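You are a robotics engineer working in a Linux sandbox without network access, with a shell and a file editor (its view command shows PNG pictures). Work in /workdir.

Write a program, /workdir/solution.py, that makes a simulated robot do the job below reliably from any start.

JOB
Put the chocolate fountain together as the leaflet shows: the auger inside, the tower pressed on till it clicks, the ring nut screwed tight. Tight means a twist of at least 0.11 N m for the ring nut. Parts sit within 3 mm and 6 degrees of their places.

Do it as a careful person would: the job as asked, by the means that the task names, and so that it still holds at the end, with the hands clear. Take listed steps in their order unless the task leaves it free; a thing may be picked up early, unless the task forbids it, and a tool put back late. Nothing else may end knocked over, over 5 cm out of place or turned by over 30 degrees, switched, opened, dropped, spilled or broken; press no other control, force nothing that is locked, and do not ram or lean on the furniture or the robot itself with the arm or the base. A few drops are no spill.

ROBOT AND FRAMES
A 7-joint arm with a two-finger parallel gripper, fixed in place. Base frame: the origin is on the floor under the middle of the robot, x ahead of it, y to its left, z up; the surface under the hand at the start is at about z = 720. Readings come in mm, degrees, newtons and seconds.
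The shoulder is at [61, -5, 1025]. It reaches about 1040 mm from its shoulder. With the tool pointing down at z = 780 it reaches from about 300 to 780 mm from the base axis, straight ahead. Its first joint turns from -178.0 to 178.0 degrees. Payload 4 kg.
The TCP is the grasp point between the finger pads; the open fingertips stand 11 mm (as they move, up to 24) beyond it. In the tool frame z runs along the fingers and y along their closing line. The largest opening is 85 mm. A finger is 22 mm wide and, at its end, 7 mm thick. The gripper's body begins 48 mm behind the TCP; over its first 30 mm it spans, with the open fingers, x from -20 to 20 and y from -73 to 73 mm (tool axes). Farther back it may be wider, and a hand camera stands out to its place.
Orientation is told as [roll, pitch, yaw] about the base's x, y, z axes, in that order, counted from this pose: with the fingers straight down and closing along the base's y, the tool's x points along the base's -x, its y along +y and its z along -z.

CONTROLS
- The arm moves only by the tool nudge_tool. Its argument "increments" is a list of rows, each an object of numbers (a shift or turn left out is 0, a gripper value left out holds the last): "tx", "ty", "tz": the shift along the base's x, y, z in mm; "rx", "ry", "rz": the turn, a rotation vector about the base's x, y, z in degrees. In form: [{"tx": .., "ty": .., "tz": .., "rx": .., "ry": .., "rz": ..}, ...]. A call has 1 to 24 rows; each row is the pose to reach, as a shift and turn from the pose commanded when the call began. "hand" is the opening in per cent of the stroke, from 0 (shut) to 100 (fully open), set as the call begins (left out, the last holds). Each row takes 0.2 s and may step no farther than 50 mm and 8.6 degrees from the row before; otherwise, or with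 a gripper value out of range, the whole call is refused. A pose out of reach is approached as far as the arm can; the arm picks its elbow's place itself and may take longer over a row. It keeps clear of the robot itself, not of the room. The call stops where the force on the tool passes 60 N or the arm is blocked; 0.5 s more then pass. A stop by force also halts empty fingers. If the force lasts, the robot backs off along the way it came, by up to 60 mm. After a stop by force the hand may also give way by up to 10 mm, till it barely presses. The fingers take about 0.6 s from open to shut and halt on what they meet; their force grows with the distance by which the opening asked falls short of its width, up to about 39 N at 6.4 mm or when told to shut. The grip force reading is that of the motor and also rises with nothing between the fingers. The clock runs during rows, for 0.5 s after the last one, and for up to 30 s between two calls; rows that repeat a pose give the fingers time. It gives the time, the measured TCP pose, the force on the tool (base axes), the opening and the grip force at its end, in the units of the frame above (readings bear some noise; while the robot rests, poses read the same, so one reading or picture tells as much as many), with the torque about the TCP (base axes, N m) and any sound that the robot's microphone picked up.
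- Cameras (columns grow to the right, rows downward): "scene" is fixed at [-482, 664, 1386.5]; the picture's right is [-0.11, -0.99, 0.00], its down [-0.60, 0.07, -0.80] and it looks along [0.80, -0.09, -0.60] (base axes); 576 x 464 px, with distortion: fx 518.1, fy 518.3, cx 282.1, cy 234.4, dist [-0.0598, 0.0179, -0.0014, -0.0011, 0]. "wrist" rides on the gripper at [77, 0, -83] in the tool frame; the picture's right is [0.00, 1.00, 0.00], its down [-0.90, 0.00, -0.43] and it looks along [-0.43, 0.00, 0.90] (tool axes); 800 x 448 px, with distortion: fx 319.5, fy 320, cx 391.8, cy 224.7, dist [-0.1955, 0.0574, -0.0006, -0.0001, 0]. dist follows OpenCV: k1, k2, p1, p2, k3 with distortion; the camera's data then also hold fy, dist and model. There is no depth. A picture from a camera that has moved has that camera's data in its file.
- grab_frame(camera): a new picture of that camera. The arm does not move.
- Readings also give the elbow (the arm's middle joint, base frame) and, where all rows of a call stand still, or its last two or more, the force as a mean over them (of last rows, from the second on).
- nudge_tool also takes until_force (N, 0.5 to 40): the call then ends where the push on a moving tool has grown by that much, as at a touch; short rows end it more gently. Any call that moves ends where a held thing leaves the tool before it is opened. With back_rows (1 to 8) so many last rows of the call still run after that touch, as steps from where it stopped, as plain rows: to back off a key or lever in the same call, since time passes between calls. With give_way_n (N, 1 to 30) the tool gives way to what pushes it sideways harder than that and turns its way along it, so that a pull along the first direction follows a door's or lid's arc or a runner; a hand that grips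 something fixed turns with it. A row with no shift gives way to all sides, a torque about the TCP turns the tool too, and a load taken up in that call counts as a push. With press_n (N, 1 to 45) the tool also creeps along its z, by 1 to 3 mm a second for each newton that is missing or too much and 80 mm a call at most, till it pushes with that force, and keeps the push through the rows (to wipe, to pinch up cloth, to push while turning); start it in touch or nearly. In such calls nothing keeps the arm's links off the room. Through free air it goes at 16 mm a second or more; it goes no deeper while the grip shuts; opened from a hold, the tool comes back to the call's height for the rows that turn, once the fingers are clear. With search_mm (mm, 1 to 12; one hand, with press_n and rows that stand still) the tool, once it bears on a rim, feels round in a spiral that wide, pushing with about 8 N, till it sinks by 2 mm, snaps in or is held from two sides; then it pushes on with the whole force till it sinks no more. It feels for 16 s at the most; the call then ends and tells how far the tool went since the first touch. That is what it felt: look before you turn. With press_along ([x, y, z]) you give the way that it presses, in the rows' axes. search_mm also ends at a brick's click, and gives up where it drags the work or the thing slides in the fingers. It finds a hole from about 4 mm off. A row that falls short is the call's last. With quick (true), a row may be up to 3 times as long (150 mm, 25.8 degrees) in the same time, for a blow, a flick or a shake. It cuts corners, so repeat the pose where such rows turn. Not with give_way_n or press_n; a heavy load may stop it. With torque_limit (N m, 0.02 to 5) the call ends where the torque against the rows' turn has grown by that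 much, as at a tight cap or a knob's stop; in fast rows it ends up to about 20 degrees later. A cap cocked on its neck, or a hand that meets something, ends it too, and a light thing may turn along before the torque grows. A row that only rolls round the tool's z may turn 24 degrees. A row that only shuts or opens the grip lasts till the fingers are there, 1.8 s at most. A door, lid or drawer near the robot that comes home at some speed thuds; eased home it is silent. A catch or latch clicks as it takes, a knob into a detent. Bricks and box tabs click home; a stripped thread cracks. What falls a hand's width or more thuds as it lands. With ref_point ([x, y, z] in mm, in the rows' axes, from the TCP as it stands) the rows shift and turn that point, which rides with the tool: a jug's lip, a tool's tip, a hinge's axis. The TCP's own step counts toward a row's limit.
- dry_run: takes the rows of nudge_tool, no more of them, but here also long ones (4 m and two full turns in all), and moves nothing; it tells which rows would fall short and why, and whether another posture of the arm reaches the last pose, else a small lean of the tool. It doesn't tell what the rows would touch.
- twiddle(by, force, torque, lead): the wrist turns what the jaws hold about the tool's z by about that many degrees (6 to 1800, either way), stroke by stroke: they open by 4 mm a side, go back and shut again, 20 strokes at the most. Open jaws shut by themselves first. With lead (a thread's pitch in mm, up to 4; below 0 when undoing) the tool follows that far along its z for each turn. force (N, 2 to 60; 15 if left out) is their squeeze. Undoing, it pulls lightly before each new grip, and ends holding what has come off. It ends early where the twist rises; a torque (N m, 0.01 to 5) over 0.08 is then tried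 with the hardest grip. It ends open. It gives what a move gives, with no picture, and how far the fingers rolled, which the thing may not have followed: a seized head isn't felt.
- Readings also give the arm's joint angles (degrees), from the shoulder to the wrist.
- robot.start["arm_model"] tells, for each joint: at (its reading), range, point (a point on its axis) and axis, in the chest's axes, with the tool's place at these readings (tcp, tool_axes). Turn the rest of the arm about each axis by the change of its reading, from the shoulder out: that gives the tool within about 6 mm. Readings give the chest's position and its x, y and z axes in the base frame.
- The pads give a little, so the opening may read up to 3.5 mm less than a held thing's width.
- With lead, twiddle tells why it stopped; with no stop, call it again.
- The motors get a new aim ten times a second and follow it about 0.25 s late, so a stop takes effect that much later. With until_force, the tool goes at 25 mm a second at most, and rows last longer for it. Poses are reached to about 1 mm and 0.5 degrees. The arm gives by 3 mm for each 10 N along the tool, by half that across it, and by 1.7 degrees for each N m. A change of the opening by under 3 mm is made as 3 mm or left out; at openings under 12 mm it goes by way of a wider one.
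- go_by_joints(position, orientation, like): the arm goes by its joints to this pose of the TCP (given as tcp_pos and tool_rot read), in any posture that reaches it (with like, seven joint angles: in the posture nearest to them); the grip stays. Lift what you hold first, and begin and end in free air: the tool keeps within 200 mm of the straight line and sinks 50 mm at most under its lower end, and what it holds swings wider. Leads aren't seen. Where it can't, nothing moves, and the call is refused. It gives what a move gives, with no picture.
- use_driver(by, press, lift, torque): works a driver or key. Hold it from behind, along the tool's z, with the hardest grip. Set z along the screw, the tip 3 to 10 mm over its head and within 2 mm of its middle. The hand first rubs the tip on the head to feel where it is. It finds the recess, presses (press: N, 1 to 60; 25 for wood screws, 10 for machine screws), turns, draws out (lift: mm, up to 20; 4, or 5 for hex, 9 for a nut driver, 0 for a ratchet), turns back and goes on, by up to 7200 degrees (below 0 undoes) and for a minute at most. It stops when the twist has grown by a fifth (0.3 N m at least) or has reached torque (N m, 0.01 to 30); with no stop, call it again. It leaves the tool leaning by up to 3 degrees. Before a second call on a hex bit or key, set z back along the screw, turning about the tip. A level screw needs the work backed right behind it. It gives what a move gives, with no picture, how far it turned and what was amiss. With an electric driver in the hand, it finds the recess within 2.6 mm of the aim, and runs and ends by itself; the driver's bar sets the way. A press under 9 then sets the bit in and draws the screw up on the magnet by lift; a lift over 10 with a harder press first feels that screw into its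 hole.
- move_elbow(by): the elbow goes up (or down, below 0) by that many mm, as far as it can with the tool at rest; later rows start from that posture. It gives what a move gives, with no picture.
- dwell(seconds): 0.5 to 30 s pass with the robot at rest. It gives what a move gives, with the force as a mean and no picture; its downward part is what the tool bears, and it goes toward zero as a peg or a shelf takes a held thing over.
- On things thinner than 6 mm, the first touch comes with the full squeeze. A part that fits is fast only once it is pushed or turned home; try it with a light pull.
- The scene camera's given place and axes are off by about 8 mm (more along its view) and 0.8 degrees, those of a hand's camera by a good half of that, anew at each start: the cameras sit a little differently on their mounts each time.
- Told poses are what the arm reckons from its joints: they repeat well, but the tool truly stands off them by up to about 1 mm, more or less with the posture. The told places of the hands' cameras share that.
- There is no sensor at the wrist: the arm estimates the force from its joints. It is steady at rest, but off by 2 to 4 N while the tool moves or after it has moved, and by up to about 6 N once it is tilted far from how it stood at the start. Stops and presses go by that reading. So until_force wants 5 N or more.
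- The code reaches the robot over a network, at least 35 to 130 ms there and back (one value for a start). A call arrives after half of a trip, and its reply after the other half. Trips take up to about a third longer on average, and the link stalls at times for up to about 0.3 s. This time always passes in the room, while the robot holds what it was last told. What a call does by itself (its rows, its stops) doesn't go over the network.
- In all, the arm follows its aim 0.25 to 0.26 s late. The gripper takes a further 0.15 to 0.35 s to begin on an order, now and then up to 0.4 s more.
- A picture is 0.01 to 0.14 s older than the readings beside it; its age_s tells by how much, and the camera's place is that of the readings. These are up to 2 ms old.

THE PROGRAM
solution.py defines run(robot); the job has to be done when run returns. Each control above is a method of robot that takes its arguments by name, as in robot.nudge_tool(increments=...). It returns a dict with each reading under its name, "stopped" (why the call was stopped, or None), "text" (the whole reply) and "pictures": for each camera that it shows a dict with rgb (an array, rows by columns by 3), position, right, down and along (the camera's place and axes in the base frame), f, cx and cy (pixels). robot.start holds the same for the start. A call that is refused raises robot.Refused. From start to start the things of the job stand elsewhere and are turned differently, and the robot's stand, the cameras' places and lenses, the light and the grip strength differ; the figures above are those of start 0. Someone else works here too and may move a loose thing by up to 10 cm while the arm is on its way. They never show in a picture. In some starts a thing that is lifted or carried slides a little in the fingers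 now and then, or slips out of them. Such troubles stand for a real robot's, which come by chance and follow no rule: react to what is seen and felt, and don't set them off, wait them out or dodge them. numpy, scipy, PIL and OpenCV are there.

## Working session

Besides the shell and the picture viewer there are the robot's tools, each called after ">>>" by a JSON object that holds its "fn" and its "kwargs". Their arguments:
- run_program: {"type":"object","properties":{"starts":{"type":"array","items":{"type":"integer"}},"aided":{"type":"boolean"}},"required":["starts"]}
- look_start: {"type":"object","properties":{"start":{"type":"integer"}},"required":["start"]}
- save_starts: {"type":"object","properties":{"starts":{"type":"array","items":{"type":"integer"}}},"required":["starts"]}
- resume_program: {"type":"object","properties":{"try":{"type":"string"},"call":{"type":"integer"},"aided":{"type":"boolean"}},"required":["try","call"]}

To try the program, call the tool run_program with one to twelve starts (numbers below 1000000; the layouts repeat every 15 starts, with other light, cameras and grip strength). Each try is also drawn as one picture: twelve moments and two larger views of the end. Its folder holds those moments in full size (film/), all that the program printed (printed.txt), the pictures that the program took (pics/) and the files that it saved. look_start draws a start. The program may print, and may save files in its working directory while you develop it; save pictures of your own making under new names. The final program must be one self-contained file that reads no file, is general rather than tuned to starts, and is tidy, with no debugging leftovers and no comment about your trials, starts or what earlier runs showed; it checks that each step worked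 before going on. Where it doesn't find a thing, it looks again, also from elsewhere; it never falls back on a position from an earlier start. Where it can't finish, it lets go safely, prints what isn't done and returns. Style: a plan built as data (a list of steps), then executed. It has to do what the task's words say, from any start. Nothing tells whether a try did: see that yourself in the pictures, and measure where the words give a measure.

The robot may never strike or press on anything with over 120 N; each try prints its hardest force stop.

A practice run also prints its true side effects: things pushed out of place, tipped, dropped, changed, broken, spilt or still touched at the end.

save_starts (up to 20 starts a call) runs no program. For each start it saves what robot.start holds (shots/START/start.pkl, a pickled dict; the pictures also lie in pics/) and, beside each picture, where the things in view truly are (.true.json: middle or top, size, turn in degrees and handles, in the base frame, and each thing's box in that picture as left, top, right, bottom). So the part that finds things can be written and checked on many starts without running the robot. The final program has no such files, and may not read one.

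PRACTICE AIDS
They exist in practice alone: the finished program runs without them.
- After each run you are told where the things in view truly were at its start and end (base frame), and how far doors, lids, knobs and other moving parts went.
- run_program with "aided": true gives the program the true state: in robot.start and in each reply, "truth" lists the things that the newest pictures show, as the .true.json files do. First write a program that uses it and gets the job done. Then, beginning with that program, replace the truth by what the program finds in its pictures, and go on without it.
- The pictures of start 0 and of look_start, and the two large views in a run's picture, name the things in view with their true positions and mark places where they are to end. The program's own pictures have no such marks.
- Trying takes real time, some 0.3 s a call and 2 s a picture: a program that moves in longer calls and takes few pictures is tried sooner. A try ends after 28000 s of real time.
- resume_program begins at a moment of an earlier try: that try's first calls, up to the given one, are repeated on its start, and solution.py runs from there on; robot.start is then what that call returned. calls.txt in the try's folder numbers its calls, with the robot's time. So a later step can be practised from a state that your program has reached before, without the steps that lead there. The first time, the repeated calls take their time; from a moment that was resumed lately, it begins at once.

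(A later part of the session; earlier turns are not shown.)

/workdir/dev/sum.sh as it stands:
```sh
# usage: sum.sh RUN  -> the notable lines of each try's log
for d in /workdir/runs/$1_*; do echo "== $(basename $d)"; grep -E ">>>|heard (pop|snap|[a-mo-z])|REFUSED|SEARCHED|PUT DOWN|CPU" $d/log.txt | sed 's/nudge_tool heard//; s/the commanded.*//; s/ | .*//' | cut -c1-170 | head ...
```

```bash
cd /workdir; wc -l dev/src/*.py; cat dev/src/h_job.py
```

```text
  108 dev/src/a_base.py
  174 dev/src/b_shapes.py
  187 dev/src/c_vision.py
  151 dev/src/d_hand.py
   81 dev/src/e_arm.py
  179 dev/src/f_find.py
  107 dev/src/g_grips.py
  546 dev/src/h_job.py
 1533 total


# ---------------------------------------------------------------- the job

@dataclass(frozen=True)
class Place:
    """Where a part belongs. Heights are those of its foot over the foot of the base.

    The part is lined up anew at each gate on its way down, and goes no lower than the last. Play is how far it may
    sit off the fountain's axis, leeway how far from its seat its height may be read when it is there. Slack is for
    fitting it to a picture.
    """
    seat: float
    gates: tuple
    play: float
    leeway: float = 2.3
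    slack: tuple = (1.5, 1.5, 1.5, 3, 3, 0)


PLACES = {
    "bowl": Place(52, (92, 65, 50), 0.6),
    "auger": Place(60, (100, 82, 50), 0.5, leeway=7, slack=(1.5, 1.5, 0, 3, 3, 0)),
    "tower": Place(55, (200, 186, 120, 66, 53), 0.1),
    "large tier": Place(94, (215, 127, 93), 0.3),
    "medium tier": Place(120, (215, 153, 119), 0.3),
    "small tier": Place(146, (215, 175, 145), 0.3),
    "crown": Place(181, (218, 205, 180.5), 0.5),
    "ring nut": Place(190, (218, 205, 191), 0.3),
}
NUT_TIGHT_HEIGHT, NUT_GRIP_HEIGHT, NUT_TORQUE, THREAD_PITCH = 184.0, 197.0, 0.2, 2.0
LIFT = 35.0
SEARCH_ORDER = ("bowl", "large tier", "medium tier", "small tier", "crown", "ring nut", "auger", "tower")
FEELERS = [reach * spin(angle)[:, 0] for reach, first in ((0, 0), (1.3, 0), (2.4, 45))
           for angle in range(first, 360, 90 if reach else 360)]

# Where the wrist camera looks: the spot on the board, the distance, the turn aside and the lean.
OVERVIEW = ((10, 0, 0), 430, 0, 12)
LEAFLET_VIEW = ((300, 0, 90), 420, 0, 45)
SIDE_VIEWS = (((10, 230, 0), 350, 25, 12), ((50, -250, 0), 350, -25, 12))
FURTHER_VIEWS = (((170, 250, 0), 380, -50, 20), ((170, -250, 0), 380, 50, 20), ((-90, 0, 0), 380, 0, 12),
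                 ((0, 430, 0), 380, 0, 12), ((0, -430, 0), 380, 0, 12))


class Job:
    """What is known of the table, and the actions that the plan is made of."""

    def __init__(self, robot):
        self.robot, self.arm = robot, Arm(robot)
        self.world, self.mounted = {}, []
        self.held, self.grip = None, None

    # ------------------------------------------------------------ moving

    def check(self, stopped):
        if self.held and (abs(self.arm.gap - self.grip.width) > 4 or "left the tool" in (stopped or "")):
            name, self.held = self.held, None
            raise Trouble(f"the {name} has left the fingers")
        if stopped:
            raise Trouble(f"the arm was stopped: {stopped}")

    def feel(self, goal, pace, force):
        """Moves toward the goal, and tells whether the hand or its load met something on the way."""
        stopped = self.arm.glide(goal, pace, until_force=force)
        self.check(stopped if "left the tool" in (stopped or "") else None)
        return bool(stopped)

    def route_to(self, goal):
        load = self.held and (self.held, self.grip.tool.inverse())
        return route(self.arm.joints, goal, self.arm.gap, self.world, load)

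    def travel(self, *goals):
        """Goes to the first of the goals to which there is a clear way."""
        for goal in goals:
            postures = self.route_to(goal)
            if postures:
                for posture in postures:
                    self.check(self.arm.swing(posture))
                return
        raise Trouble("there is no clear way for the hand")

    def go_to_view(self, spot, distance, aside, lean):
        board = self.world["board"]
        goals = viewpoints(board.outer(np.array(spot, float)), distance, bearing(board.R[:, 0]) + aside, lean)
        self.travel(*islice(goals, 12))

    def look_from(self, viewpoint):
        self.go_to_view(*viewpoint)
        return self.arm.look()

    def on_axis(self, height):
        return self.world["base"].shifted(height * UP)

    def height_of(self, pose):
        return pose.p[2] - self.world["base"].p[2]

    def held_pose(self):
        return self.arm.tool @ self.grip.tool.inverse()

    # ------------------------------------------------------------ looking

    def survey(self):
        """Finds the board, the leaflet and the parts, and how the wrist camera sits on its mount."""
        board = self.rough_board()
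        self.world = {"board": board, "leaflet": board @ Pose([220, 0, 0])}
        self.arm.set_gap(OPEN)
        views = [self.look_from(view) for view in (OVERVIEW, LEAFLET_VIEW) + SIDE_VIEWS]
        over_base = raised(Pose(board.outer(np.array([35, 0, 100])), hand_turn(bearing(board.p - SHOULDER), 0)), 110)
        for twist in (-115, 0, 115):
            self.travel(over_base @ Pose(R=spin(twist)))
            views.append(self.arm.look())
        world = find_fixtures(board, views)
        if not world:
            raise Trouble("the fountain's base is not to be seen")
        world["leaflet"] = find_leaflet(views, world)
        for name in SEARCH_ORDER:
            pose = find_part(name, views, world)
            if pose:
                world[name] = pose
        slacks = {"base": FLAT, "board": FLAT, **{name: LOOSE for name in PLACES if name in world}}
        self.world = fit(world, slacks, views, reach=1.5, drift=0.3, remount=True)
        self.arm.mount = views[0].mount
        self.find_missing()

    def rough_board(self):
        board = find_board(View(self.robot.grab_frame(camera="scene")["pictures"]["scene"]))
        for heading in (30, -20, 80, -70):
            if board:
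                break
            self.travel(*islice(viewpoints(SHOULDER * [1, 1, 0] + spin(heading) @ [560, 0, BOARD_Z], 520, heading), 5))
            board = find_board(self.arm.look())
        if not board:
            raise Trouble("the kit's board is not to be seen")
        return board

    def find_missing(self):
        """Looks for the parts whose places aren't known, from more and more sides."""
        views = []
        for more in ((OVERVIEW,) + SIDE_VIEWS, FURTHER_VIEWS):
            missing = [name for name in SEARCH_ORDER if name not in self.world and name != self.held]
            views += [self.look_from(view) for view in more if missing]
            for name in missing:
                pose = find_part(name, views, self.world)
                if pose:
                    self.world[name] = pose

    def take_stock(self):
        """Checks that the loose parts still lie where they did, and finds those that don't."""
        self.go_to_view(*OVERVIEW)
        view = self.look_at_fountain()
        for name in [name for name in PLACES if name in self.world and name not in self.mounted]:
            pose = fit(self.world, {name: (1.5, 1.5, 0.5, 0.5, 0.5, 1)}, [view])[name]
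            share, in_view = support(name, pose, [view], self.world)
            if in_view > 0.3 and share < 0.33:
                del self.world[name]
        self.find_missing()

    def look_closely(self, name):
        """Corrects a part's pose from a picture taken just before the hand goes for it."""
        pose, share = located(name, self.world[name], self.arm.look(), self.world, (3, 3, 0, 2, 2, 3), 9)
        if share < FOUND:
            del self.world[name]
            raise Trouble(f"the {name} is no longer where it was")
        self.world[name] = pose

    def look_at_fountain(self):
        """Takes a picture and places the fountain anew by it, which also makes up for the arm's own error."""
        view = self.arm.look()
        if not self.follow_fountain(view):
            names, shifts, soft = ["base"] + self.mounted, square(130, 2), view.softened(1.5)
            scores = sum(scan(name, self.world[name], shifts, [soft], {}) * SHAPES[name].radius for name in names)
            if not self.follow_fountain(view, shifts[scores.argmax()]):
                raise Trouble("the fountain is not where it was")
        return view

    def follow_fountain(self, view, shift=np.zeros(3)):
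        """Moves the base and the mounted parts to where the picture shows them, if that is near this shift."""
        names = ["base"] + self.mounted
        world = {**self.world, **{name: self.world[name].shifted(shift) for name in names}}
        if self.held:
            world[self.held] = self.held_pose()
        slacks = {name: np.array([1, 1, 0.3, 1, 1, 0]) * PLACES[name].play for name in self.mounted}
        world = fit(world, {"base": FIXED, **slacks}, [view], reach=4, drift=1.5)
        shares, weights = np.array([support(name, world[name], [view], world) for name in names]).T
        found = shares @ weights >= GLIMPSED * weights.sum()
        if found:
            self.world.update({name: self.world[name].shifted(shift - view.drift) for name in names})
        view.place(view.mount, np.zeros(3))
        return found

    def measure_grip(self, view):
        """Finds how the held part sits in the fingers now; it may have slid, or swung about the closing line."""
        name, tool, slack = self.held, self.arm.tool, PLACES[self.held].slack
        pose, share = located(name, self.held_pose(), view, self.world, slack, 9, leans=3)
        if share < GLIMPSED:
            pivot, angles = tool.at(fingertip(self.arm.gap) - 8), steps_within(24, np.degrees(2 / SHAPES[name].reach))
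            poses = [self.held_pose().turned(turn(angle * tool.R[:, 1]), pivot) for angle in angles]
            shifts = grid(steps_within(15, 1), (0,), steps_within(15, 1)) @ tool.R.T
            guess = best_of(name, poses, shifts, [view.softened(1.5)], self.world)
            pose, share = located(name, guess, view, self.world, slack, 4)
            if share < FOUND:
                return
        self.grip = replace(self.grip, tool=pose.inverse() @ tool)

    def find_on_fountain(self, name, view):
        """The part's pose at its seat or anywhere above it, or None."""
        place, seated = PLACES[name], self.on_axis(PLACES[name].seat)
        pose, share = located(name, seated, view, self.world, place.slack, 6, leans=3)
        if share < CLEAR and place.slack[2]:
            shifts = grid((-2, 0, 2), (-2, 0, 2), np.arange(-8, place.gates[0] - place.seat))
            guess = best_of(name, leanings(name, seated), shifts, [view.softened(1.5)], self.world)
            caught, caught_share = located(name, guess, view, self.world, place.slack, 4)
            if caught_share > share + 0.08:
                pose, share = caught, caught_share
        return pose if share > 0.38 else None

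    # ------------------------------------------------------------ taking and leaving

    def rise_for(self, name, pose):
        """How far the part has to go straight up from this pose before it is free."""
        return max(PLACES[name].gates[0] - self.height_of(pose), 10) if self.is_on_axis(pose, 20) else LIFT

    def fitting_grips(self, name, world):
        """The grips with which the part can be put on the fountain, each with the cost of doing so."""
        place = PLACES[name]
        seats = [holds(name, self.on_axis(place.seat), [grip], place.gates[0] - place.seat, world, 30)
                 for grip in GRIPS[name]]
        return [replace(ways[0].grip, cost=ways[0].cost) for ways in seats if ways]

    def picks(self, name, grips, world):
        """The holds with these grips on the part where it is now, the best first."""
        return holds(name, world[name], grips, self.rise_for(name, world[name]), world)

    def take(self, name, hold):
        """Picks the part up, after a last look at it."""
        seen_at = self.world[name]
        self.travel(backed_off(hold.tool))
        self.arm.set_gap(hold.grip.opening)
        self.look_closely(name)
        pose = self.world[name]
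        tool = hold.tool.turned(swing(seen_at.axis, pose.axis), seen_at.p).shifted(pose.p - seen_at.p)
        if hold_cost(name, hold.grip, tool, LIFT, self.world) is None:
            raise Trouble(f"the {name} has to be taken another way")
        self.check(self.arm.glide(backed_off(tool, 10), pace=5, until_force=12))
        self.check(self.arm.glide(tool, pace=2, until_force=12))
        self.arm.settle(tool, 0.6)
        self.arm.set_gap(0)
        del self.world[name]
        if abs(self.arm.gap - hold.grip.width) > 3:
            raise Trouble(f"the fingers did not shut on the {name} as planned")
        self.held, self.grip = name, replace(hold.grip, tool=pose.inverse() @ self.arm.tool, width=self.arm.gap)
        self.check(self.arm.glide(self.arm.tool.shifted(self.rise_for(name, pose) * UP), pace=6))
        self.measure_grip(self.arm.look())

    def release(self):
        """Lets go of the part and draws the hand back along its fingers."""
        self.world[self.held], self.held = self.held_pose(), None
        self.arm.set_gap(self.grip.opening)
        self.arm.draw_back(backed_off(self.arm.tool), pace=8)

    def spare_places(self, name, worlds):
        """Poses on the board at which the part lies free in all these worlds, the roomiest first."""
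        board, shape = self.world["board"], SHAPES[name]
        turns = rests(name)[0]
        places = []
        for spot, rest in product(board.outer(grid(steps_within(120, 30), steps_within(300, 30), [0])), turns[::6]):
            pose = rest.shifted(spot)
            skin = pose.outer(shape.skin[::3])
            if (np.abs(board.inner(skin)[:, :2]) < BOARD_TOP[-1][:2]).all():
                room = min(distance_of(skin, world, [name, "board"], 70) for world in worlds)
                places.append((room - 0.1 * abs(np.hypot(*(spot - SHOULDER)[:2]) - 520), room, pose))
        return [pose for _, room, pose in sorted(places, key=lambda place: -place[0]) if room > 15]

    def plan_shift(self, name, grips, later):
        """One of the grips, and the tool pose at which it lays the part where the fitting grips can take it later."""
        fitting, plans = self.fitting_grips(name, later), []
        for pose in self.spare_places(name, (self.world, later)):
            ways = holds(name, pose, grips, LIFT, self.world)
            again = ways and holds(name, pose, fitting, LIFT, later)
            if again:
                plans.append((ways[0].cost + again[0].cost, ways[0]))
            if len(plans) > 5:
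                break
        if not plans:
            raise Trouble(f"there is no room for the {name}")
        return min(plans, key=lambda plan: plan[0])[1]

    def shift(self, name, later):
        """Lays the part somewhere from where it can be put on the fountain, once the world is as later."""
        if not self.held:
            picks = [ways[0] for grip in GRIPS[name] + SHIFTING_GRIPS.get(name, [])
                     if (ways := self.picks(name, [grip], self.world))]
            if not picks:
                raise Trouble(f"the hand can't get at the {name}")
            grips = [replace(pick.grip, cost=pick.cost) for pick in picks]
            chosen = self.plan_shift(name, grips, later).grip
            self.take(name, next(pick for pick in picks if pick.grip.tool is chosen.tool and pick.cost == chosen.cost))
        self.put_down(self.plan_shift(name, [self.grip], later).tool)

    def put_down(self, tool):
        in_part = self.grip.tool
        self.travel(tool.shifted(LIFT * UP))
        self.measure_grip(self.arm.look())
        sunk = min((tool @ grip.inverse()).outer(SHAPES[self.held].skin)[:, 2].min() for grip in (in_part, self.grip.tool))
        self.feel(tool.shifted((BOARD_Z + 5 - sunk) * UP), 5, 8)
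        self.feel(self.arm.tool.shifted(-9 * UP), 1.2, 5)
        name = self.held
        self.release()
        self.world[name] = refined(name, self.world[name], [self.arm.look()], self.world)[0]

    def make_room(self):
        """Moves any part out of the way that the hand couldn't get at once the fountain has grown beside it."""
        later = dict(self.world)
        for name, place in PLACES.items():
            if name in self.world and not self.picks(name, GRIPS[name] + SHIFTING_GRIPS.get(name, []), later):
                if self.picks(name, GRIPS[name] + SHIFTING_GRIPS.get(name, []), self.world):
                    self.shift(name, later)
            later[name] = self.on_axis(place.seat)

    # ------------------------------------------------------------ building

    def mount(self, name):
        """Puts the part on the fountain, and checks that it sits there."""
        if not self.held:
            self.take_stock()
            if name not in self.world:
                raise Trouble(f"the {name} is not to be seen")
            if self.is_seated(name, self.world[name]):
                return self.count_as_mounted(name)
            grips = self.fitting_grips(name, self.world)
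            if not self.picks(name, grips, self.world):
                self.shift(name, self.world)
            picks = self.picks(name, grips, self.world)
            if not picks:
                raise Trouble(f"the {name} lies badly")
            self.take(name, picks[0])
        self.insert(name)
        if name == "tower":
            self.press_tower()
        self.release()
        pose = self.find_on_fountain(name, self.look_at_fountain())
        if not pose:
            del self.world[name]
            raise Trouble(f"the {name} is not on the fountain")
        self.world[name] = pose
        if not self.is_seated(name, pose):
            raise Trouble(f"the {name} does not sit right")
        self.count_as_mounted(name)

    def is_on_axis(self, pose, within):
        return np.hypot(*(pose.p - self.world["base"].p)[:2]) < within

    def is_seated(self, name, pose):
        place = PLACES[name]
        return self.is_on_axis(pose, 2.5) and abs(self.height_of(pose) - place.seat) < place.leeway and pose.tilt < 4

    def count_as_mounted(self, name):
        self.world[name] = self.on_axis(PLACES[name].seat)
        self.mounted.append(name)

    def insert(self, name):
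        """Lowers the held part to its seat. Where it catches, it is lifted and tried again a little aside."""
        place = PLACES[name]
        rise = place.gates[0] - place.seat
        ways = holds(name, self.on_axis(place.seat), [self.grip], rise, self.world)
        if not ways:
            self.shift(name, self.world)
            raise Trouble(f"the {name} had turned in the fingers")
        self.travel(*[way.tool.shifted(rise * UP) for way in ways[:6]])
        for gate, end in zip(place.gates, place.gates[1:]):
            for feeler in FEELERS:
                self.line_up(gate, feeler)
                touched = self.lower(gate, end, feeler, steer=end != place.gates[-1])
                height = self.height_of(self.held_pose())
                if not touched or height < place.seat + place.leeway:
                    break
                self.check(self.arm.glide(self.arm.tool.shifted((gate + 1 - height) * UP), pace=4))
            else:
                raise Trouble(f"the {name} does not go down")
        if height < place.seat - place.leeway:
            raise Trouble(f"the {name} has missed its seat")

    def tool_for(self, height, offset):
        """The tool pose, near the present one, that holds the part upright on the fountain's axis at this height."""
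        part = self.held_pose()
        return Pose(self.on_axis(height).p + offset, swing(part.axis, UP) @ part.R) @ self.grip.tool

    def line_up(self, height, feeler):
        """Brings the held part over the fountain's axis by sight."""
        for _ in range(3):
            view = self.look_at_fountain()
            self.check(None)
            self.measure_grip(view)
            goal = self.tool_for(height, feeler)
            small = np.linalg.norm(goal.p - self.arm.tool.p) < 4 and angle_between(goal.axis, self.arm.tool.axis) < 2.5
            self.check(self.arm.settle(goal))
            if small:
                break

    def lower(self, start, end, offset, steer):
        """Goes down, and tells whether the part met something. Steered, it is kept on the axis in short legs."""
        legs = int((start - end) / 18) + 1 if steer else 1
        for height in np.linspace(start, end, legs + 1)[1:]:
            if self.feel(self.tool_for(height, offset), 4 if steer else 2, 7):
                return True
        return False

    def press_tower(self):
        """Pushes down with what the hand holds or stands on, till the tower clicks."""
        for force in (12, 22, 26, 32):
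            if not self.arm.tower_clicked:
                self.arm.call("nudge_tool", increments=[{}] * 6, press_n=force, press_along=[0, 0, -1])
        self.arm.ease_off()

    def tips_on_axis(self, axes, height, gap):
        """The tool pose with these axes that has the fingers' ends on the fountain's axis at this height."""
        return Pose(self.on_axis(height + 6).p - (fingertip(gap) - 6) * axes[:, 2], axes)

    def reach_top(self, height, gap):
        """Brings the fingers' ends to this height on the fountain's axis, as upright as they reach there."""
        out = bearing(self.world["base"].p - SHOULDER)
        for lean, twist in product((0, 1, 2, 3, 4, 6, 8), (-45, -20, -70, 0, 30)):
            axes = hand_turn(out, lean) @ spin(twist)
            hovers = [self.tips_on_axis(hand_turn(out, lean + more) @ spin(twist), 235, gap) for more in (0, 2, 4, 7)]
            if joints_for(self.tips_on_axis(axes, height + 3, gap)) is not None and any(map(self.route_to, hovers)):
                self.arm.set_gap(gap)
                self.travel(*hovers)
                self.look_at_fountain()
                tool = self.tips_on_axis(axes, height, gap)
                self.check(self.arm.glide(tool, pace=4, until_force=10))
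                self.arm.swing_to(tool, joints_for(tool))
                return tool
        raise Trouble("the fountain's top is out of reach")

    def keep_tower_clicked(self):
        """Presses the tower home again if it was heard to come loose: on its top, or beside the nut on the crown."""
        if not self.arm.tower_clicked:
            name, gap = ("crown", 45.5) if "ring nut" in self.mounted else ("tower", 17)
            tool = self.reach_top(PLACES[name].seat + SHAPES[name].height + 6, gap)
            self.arm.glide(tool.shifted(-11 * UP), pace=1.5, until_force=5)
            self.press_tower()
            self.arm.draw_back(tool.shifted(25 * UP))
        if not self.arm.tower_clicked:
            raise Trouble("the tower does not click")

    def tighten_nut(self):
        """Screws the ring nut down till the twist has risen, and checks that it sits low enough for that.

        The fingers hold it lightly and are centred anew after each quarter turn, as a push aside unclicks the tower.
        """
        name, stopped = "ring nut", ""
        self.keep_tower_clicked()
        tool = self.reach_top(NUT_GRIP_HEIGHT, 50)
        for _ in range(24):
            stopped = self.arm.call("twiddle", by=90, force=2.5, torque=NUT_TORQUE, lead=THREAD_PITCH) or ""
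            if self.arm.gap < 48:
                self.arm.set_gap(52)
            if "torque" in stopped or not self.arm.tower_clicked:
                break
            self.arm.swing_to(tool, joints_for(tool))
        self.arm.draw_back(backed_off(self.arm.tool, 30))
        self.world[name] = self.find_on_fountain(name, self.look_at_fountain()) or self.world[name]
        if not self.arm.tower_clicked:
            raise Trouble("the tower has come loose")
        if "torque" not in stopped or self.height_of(self.world[name]) > NUT_TIGHT_HEIGHT + 1.8:
            raise Trouble("the ring nut is not tight yet")

    def withdraw(self):
        """Takes the hand clear, and checks that everything is still in its place."""
        self.keep_tower_clicked()
        self.go_to_view((45, 0, 120), 330, 0, 40)
        view = self.look_at_fountain()
        for name in self.mounted:
            pose = fit(self.world, {name: (1, 1, 1, 1, 1, 1)}, [view])[name]
            share, in_view = support(name, pose, [view], self.world)
            if in_view > 0.3 and share < 0.25:
                raise Trouble(f"the {name} is not in its place")

    # ------------------------------------------------------------ when something has gone wrong

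    def back_out(self):
        """Gets the hand into free air, with the part if it holds one."""
        if self.held:
            self.feel(self.arm.tool.shifted(self.rise_for(self.held, self.held_pose()) * UP), 5, 15)
            return
        self.arm.set_gap(self.arm.gap + 12)
        if clearance(self.arm.tool, self.arm.gap, self.world) < 40:
            self.arm.glide(backed_off(self.arm.tool, 45), pace=5, until_force=15)

    def give_up(self):
        """Puts down what the hand holds and takes the hand clear, as far as that can be done."""
        for pose in self.spare_places(self.held, [self.world]) if self.held else ():
            ways = self.held and holds(self.held, pose, [self.grip], LIFT, self.world)
            if ways:
                with suppress(Trouble):
                    self.put_down(ways[0].tool)
        with suppress(Trouble):
            if "board" in self.world and not self.held:
                self.go_to_view(*OVERVIEW)


@dataclass(frozen=True)
class Step:
    aim: str
    action: object
    arguments: tuple = ()
    attempts: int = 3


PLAN = [
    Step("find the kit", Job.survey, attempts=2),
    Step("make room round the base", Job.make_room, attempts=4),
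    Step("put the bowl on the base", Job.mount, ("bowl",), 7),
    Step("stand the auger on the shaft", Job.mount, ("auger",), 7),
    Step("press the tower on over the auger", Job.mount, ("tower",), 7),
    Step("make sure that the tower has clicked", Job.keep_tower_clicked),
    Step("slide the large tier down the tower", Job.mount, ("large tier",), 7),
    Step("slide the medium tier down the tower", Job.mount, ("medium tier",), 7),
    Step("slide the small tier down the tower", Job.mount, ("small tier",), 7),
    Step("put the crown on", Job.mount, ("crown",), 7),
    Step("make sure that the tower is still clicked", Job.keep_tower_clicked),
    Step("set the ring nut on its thread", Job.mount, ("ring nut",), 7),
    Step("screw the ring nut tight", Job.tighten_nut, attempts=10),
    Step("check the fountain with the hand clear", Job.withdraw, attempts=2),
]


def carry_out(job, step):
    for _ in range(step.attempts):
        try:
            step.action(job, *step.arguments)
            return True
        except Trouble as trouble:
            print(f"{step.aim}: {trouble}")
            with suppress(Trouble):
                job.back_out()
    return False


def run(robot):
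    job = Job(robot)
    for index, step in enumerate(PLAN):
        if not carry_out(job, step):
            job.give_up()
            print("Not done: " + "; ".join(later.aim for later in PLAN[index:]) + ".")
            return
    print("The fountain is put together.")
```

```bash
cd /workdir; sh dev/sum.sh 027 2>&1 | cut -c1-220 | head -150
```

```text
== 027_start30
[145 p26 246s]  snap
[342 p57 558s]  pop
[343 p57 560s]  snap
[354 p59 581s] twiddle heard pop
[355 p59 583s]  snap
[365 p59 645s] twiddle heard pop
[369 p60 650s] >>> screw the ring nut tight: the tower has come loose
[379 p61 674s]  snap
[382 p61 680s]  pop
[382 p61 680s] >>> screw the ring nut tight: the tower does not click
[394 p62 698s]  snap
[425 p64 814s] REFUSED go_by_joints it found no way there; nothing moved
[425 p64 814s] >>> check the fountain with the hand clear: go_by_joints was refused: it found no way there; nothing moved
[427 p64 816s] REFUSED go_by_joints it found no way there; nothing moved
[427 p64 816s] >>> check the fountain with the hand clear: go_by_joints was refused: it found no way there; nothing moved
[429 p64 819s] >>> Not done: check the fountain with the hand clear.
[429 p64 819s] CPU 91 s
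== 027_start32
[136 p25 251s] >>> press the tower on over the auger: the fountain is not where it was
[141 p26 256s] >>> press the tower on over the auger: the fountain is not where it was
[146 p27 262s] >>> press the tower on over the auger: the fountain is not where it was
[151 p28 267s] >>> press the tower on over the auger: the fountain is not where it was
[156 p29 272s] >>> press the tower on over the auger: the fountain is not where it was
[161 p30 278s] >>> press the tower on over the auger: the fountain is not where it was
[166 p31 283s] >>> press the tower on over the auger: the fountain is not where it was
[167 p31 285s] PUT DOWN tower [559.9 334.7 758. ]
[179 p33 313s] >>> Not done: press the tower on over the auger; make sure that the tower has clicked; slide the large tier down the tower; slide the medium tier down the 
[179 p33 313s] CPU 73 s
== 027_start33
[95 p19 180s] >>> stand the auger on the shaft: the auger does not sit right
[124 p28 237s] SEARCHED {'auger': False}
[124 p28 237s] >>> stand the auger on the shaft: the auger is not to be seen
[153 p37 305s] SEARCHED {'auger': False}
[153 p37 305s] >>> stand the auger on the shaft: the auger is not to be seen
[182 p46 375s] SEARCHED {'auger': False}
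[182 p46 375s] >>> stand the auger on the shaft: the auger is not to be seen
[211 p55 445s] SEARCHED {'auger': False}
[211 p55 445s] >>> stand the auger on the shaft: the auger is not to be seen
[240 p64 512s] SEARCHED {'auger': False}
[240 p64 512s] >>> stand the auger on the shaft: the auger is not to be seen
[269 p73 580s] SEARCHED {'auger': False}
[269 p73 580s] >>> stand the auger on the shaft: the auger is not to be seen
[271 p73 594s] >>> Not done: stand the auger on the shaft; press the tower on over the auger; make sure that the tower has clicked; slide the large tier down the tower; s
[271 p73 594s] CPU 175 s
== 027_start34
[109 p21 200s] >>> press the tower on over the auger: the fingers did not shut on the tower as planned
[125 p25 224s] SEARCHED {'tower': ([769.0, 8.0, 748.0], 90)}
[182 p31 312s]  snap
[321 p53 535s] >>> put the crown on: the crown has left the fingers
[334 p57 552s] SEARCHED {'crown': ([525.0, 485.0, 731.0], 1)}
[434 p71 660s] >>> put the crown on: the crown does not go down
[506 p81 787s] twiddle heard pop
[509 p82 790s] >>> screw the ring nut tight: the tower has come loose
[519 p83 811s]  snap
[528 p84 830s] twiddle heard pop
[531 p85 833s] >>> screw the ring nut tight: the tower has come loose
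[542 p86 856s]  snap
[546 p86 860s]  pop
[547 p86 862s] >>> screw the ring nut tight: the tower does not click
[557 p87 879s]  snap
[569 p88 901s] twiddle heard pop
[572 p89 904s] >>> screw the ring nut tight: the tower has come loose
[583 p90 927s]  snap
[588 p90 934s]  pop
[589 p90 935s] >>> screw the ring nut tight: the tower does not click
[596 p91 946s] >>> screw the ring nut tight: the arm was stopped: stopped in row 10: the force on the tool changed by as much as was asked; 
[607 p92 964s]  snap
== 027_start35
[157 p27 258s]  snap
[360 p59 596s] twiddle heard pop
[361 p59 598s]  snap
[365 p59 623s] twiddle heard pop
[368 p60 626s] >>> screw the ring nut tight: the tower has come loose
[379 p61 649s]  snap
[392 p62 670s] twiddle heard pop
[396 p63 675s] >>> screw the ring nut tight: the tower has come loose
[406 p64 695s]  snap
[409 p64 697s]  pop
[410 p64 699s] >>> screw the ring nut tight: the tower does not click
[420 p65 716s]  snap
[432 p66 738s] twiddle heard pop
[435 p67 741s] >>> screw the ring nut tight: the tower has come loose
[446 p68 763s]  snap
[450 p68 767s]  pop
[451 p68 769s] >>> screw the ring nut tight: the tower does not click
[461 p69 785s]  snap
[475 p70 819s] twiddle heard pop
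[478 p71 822s] >>> screw the ring nut tight: the tower has come loose
[489 p72 845s]  snap
[493 p72 849s]  pop
== 027_start36
[113 p23 219s] >>> press the tower on over the auger: the fountain is not where it was
[118 p24 224s] >>> press the tower on over the auger: the fountain is not where it was
[123 p25 229s] >>> press the tower on over the auger: the fountain is not where it was
[128 p26 234s] >>> press the tower on over the auger: the fountain is not where it was
[133 p27 239s] >>> press the tower on over the auger: the fountain is not where it was
[138 p28 244s] >>> press the tower on over the auger: the fountain is not where it was
[143 p29 249s] >>> press the tower on over the auger: the fountain is not where it was
[144 p29 251s] PUT DOWN tower [180.8 650.7 755.9]
[157 p31 283s] >>> Not done: press the tower on over the auger; make sure that the tower has clicked; slide the large tier down the tower; slide the medium tier down the 
[157 p31 283s] CPU 68 s
```

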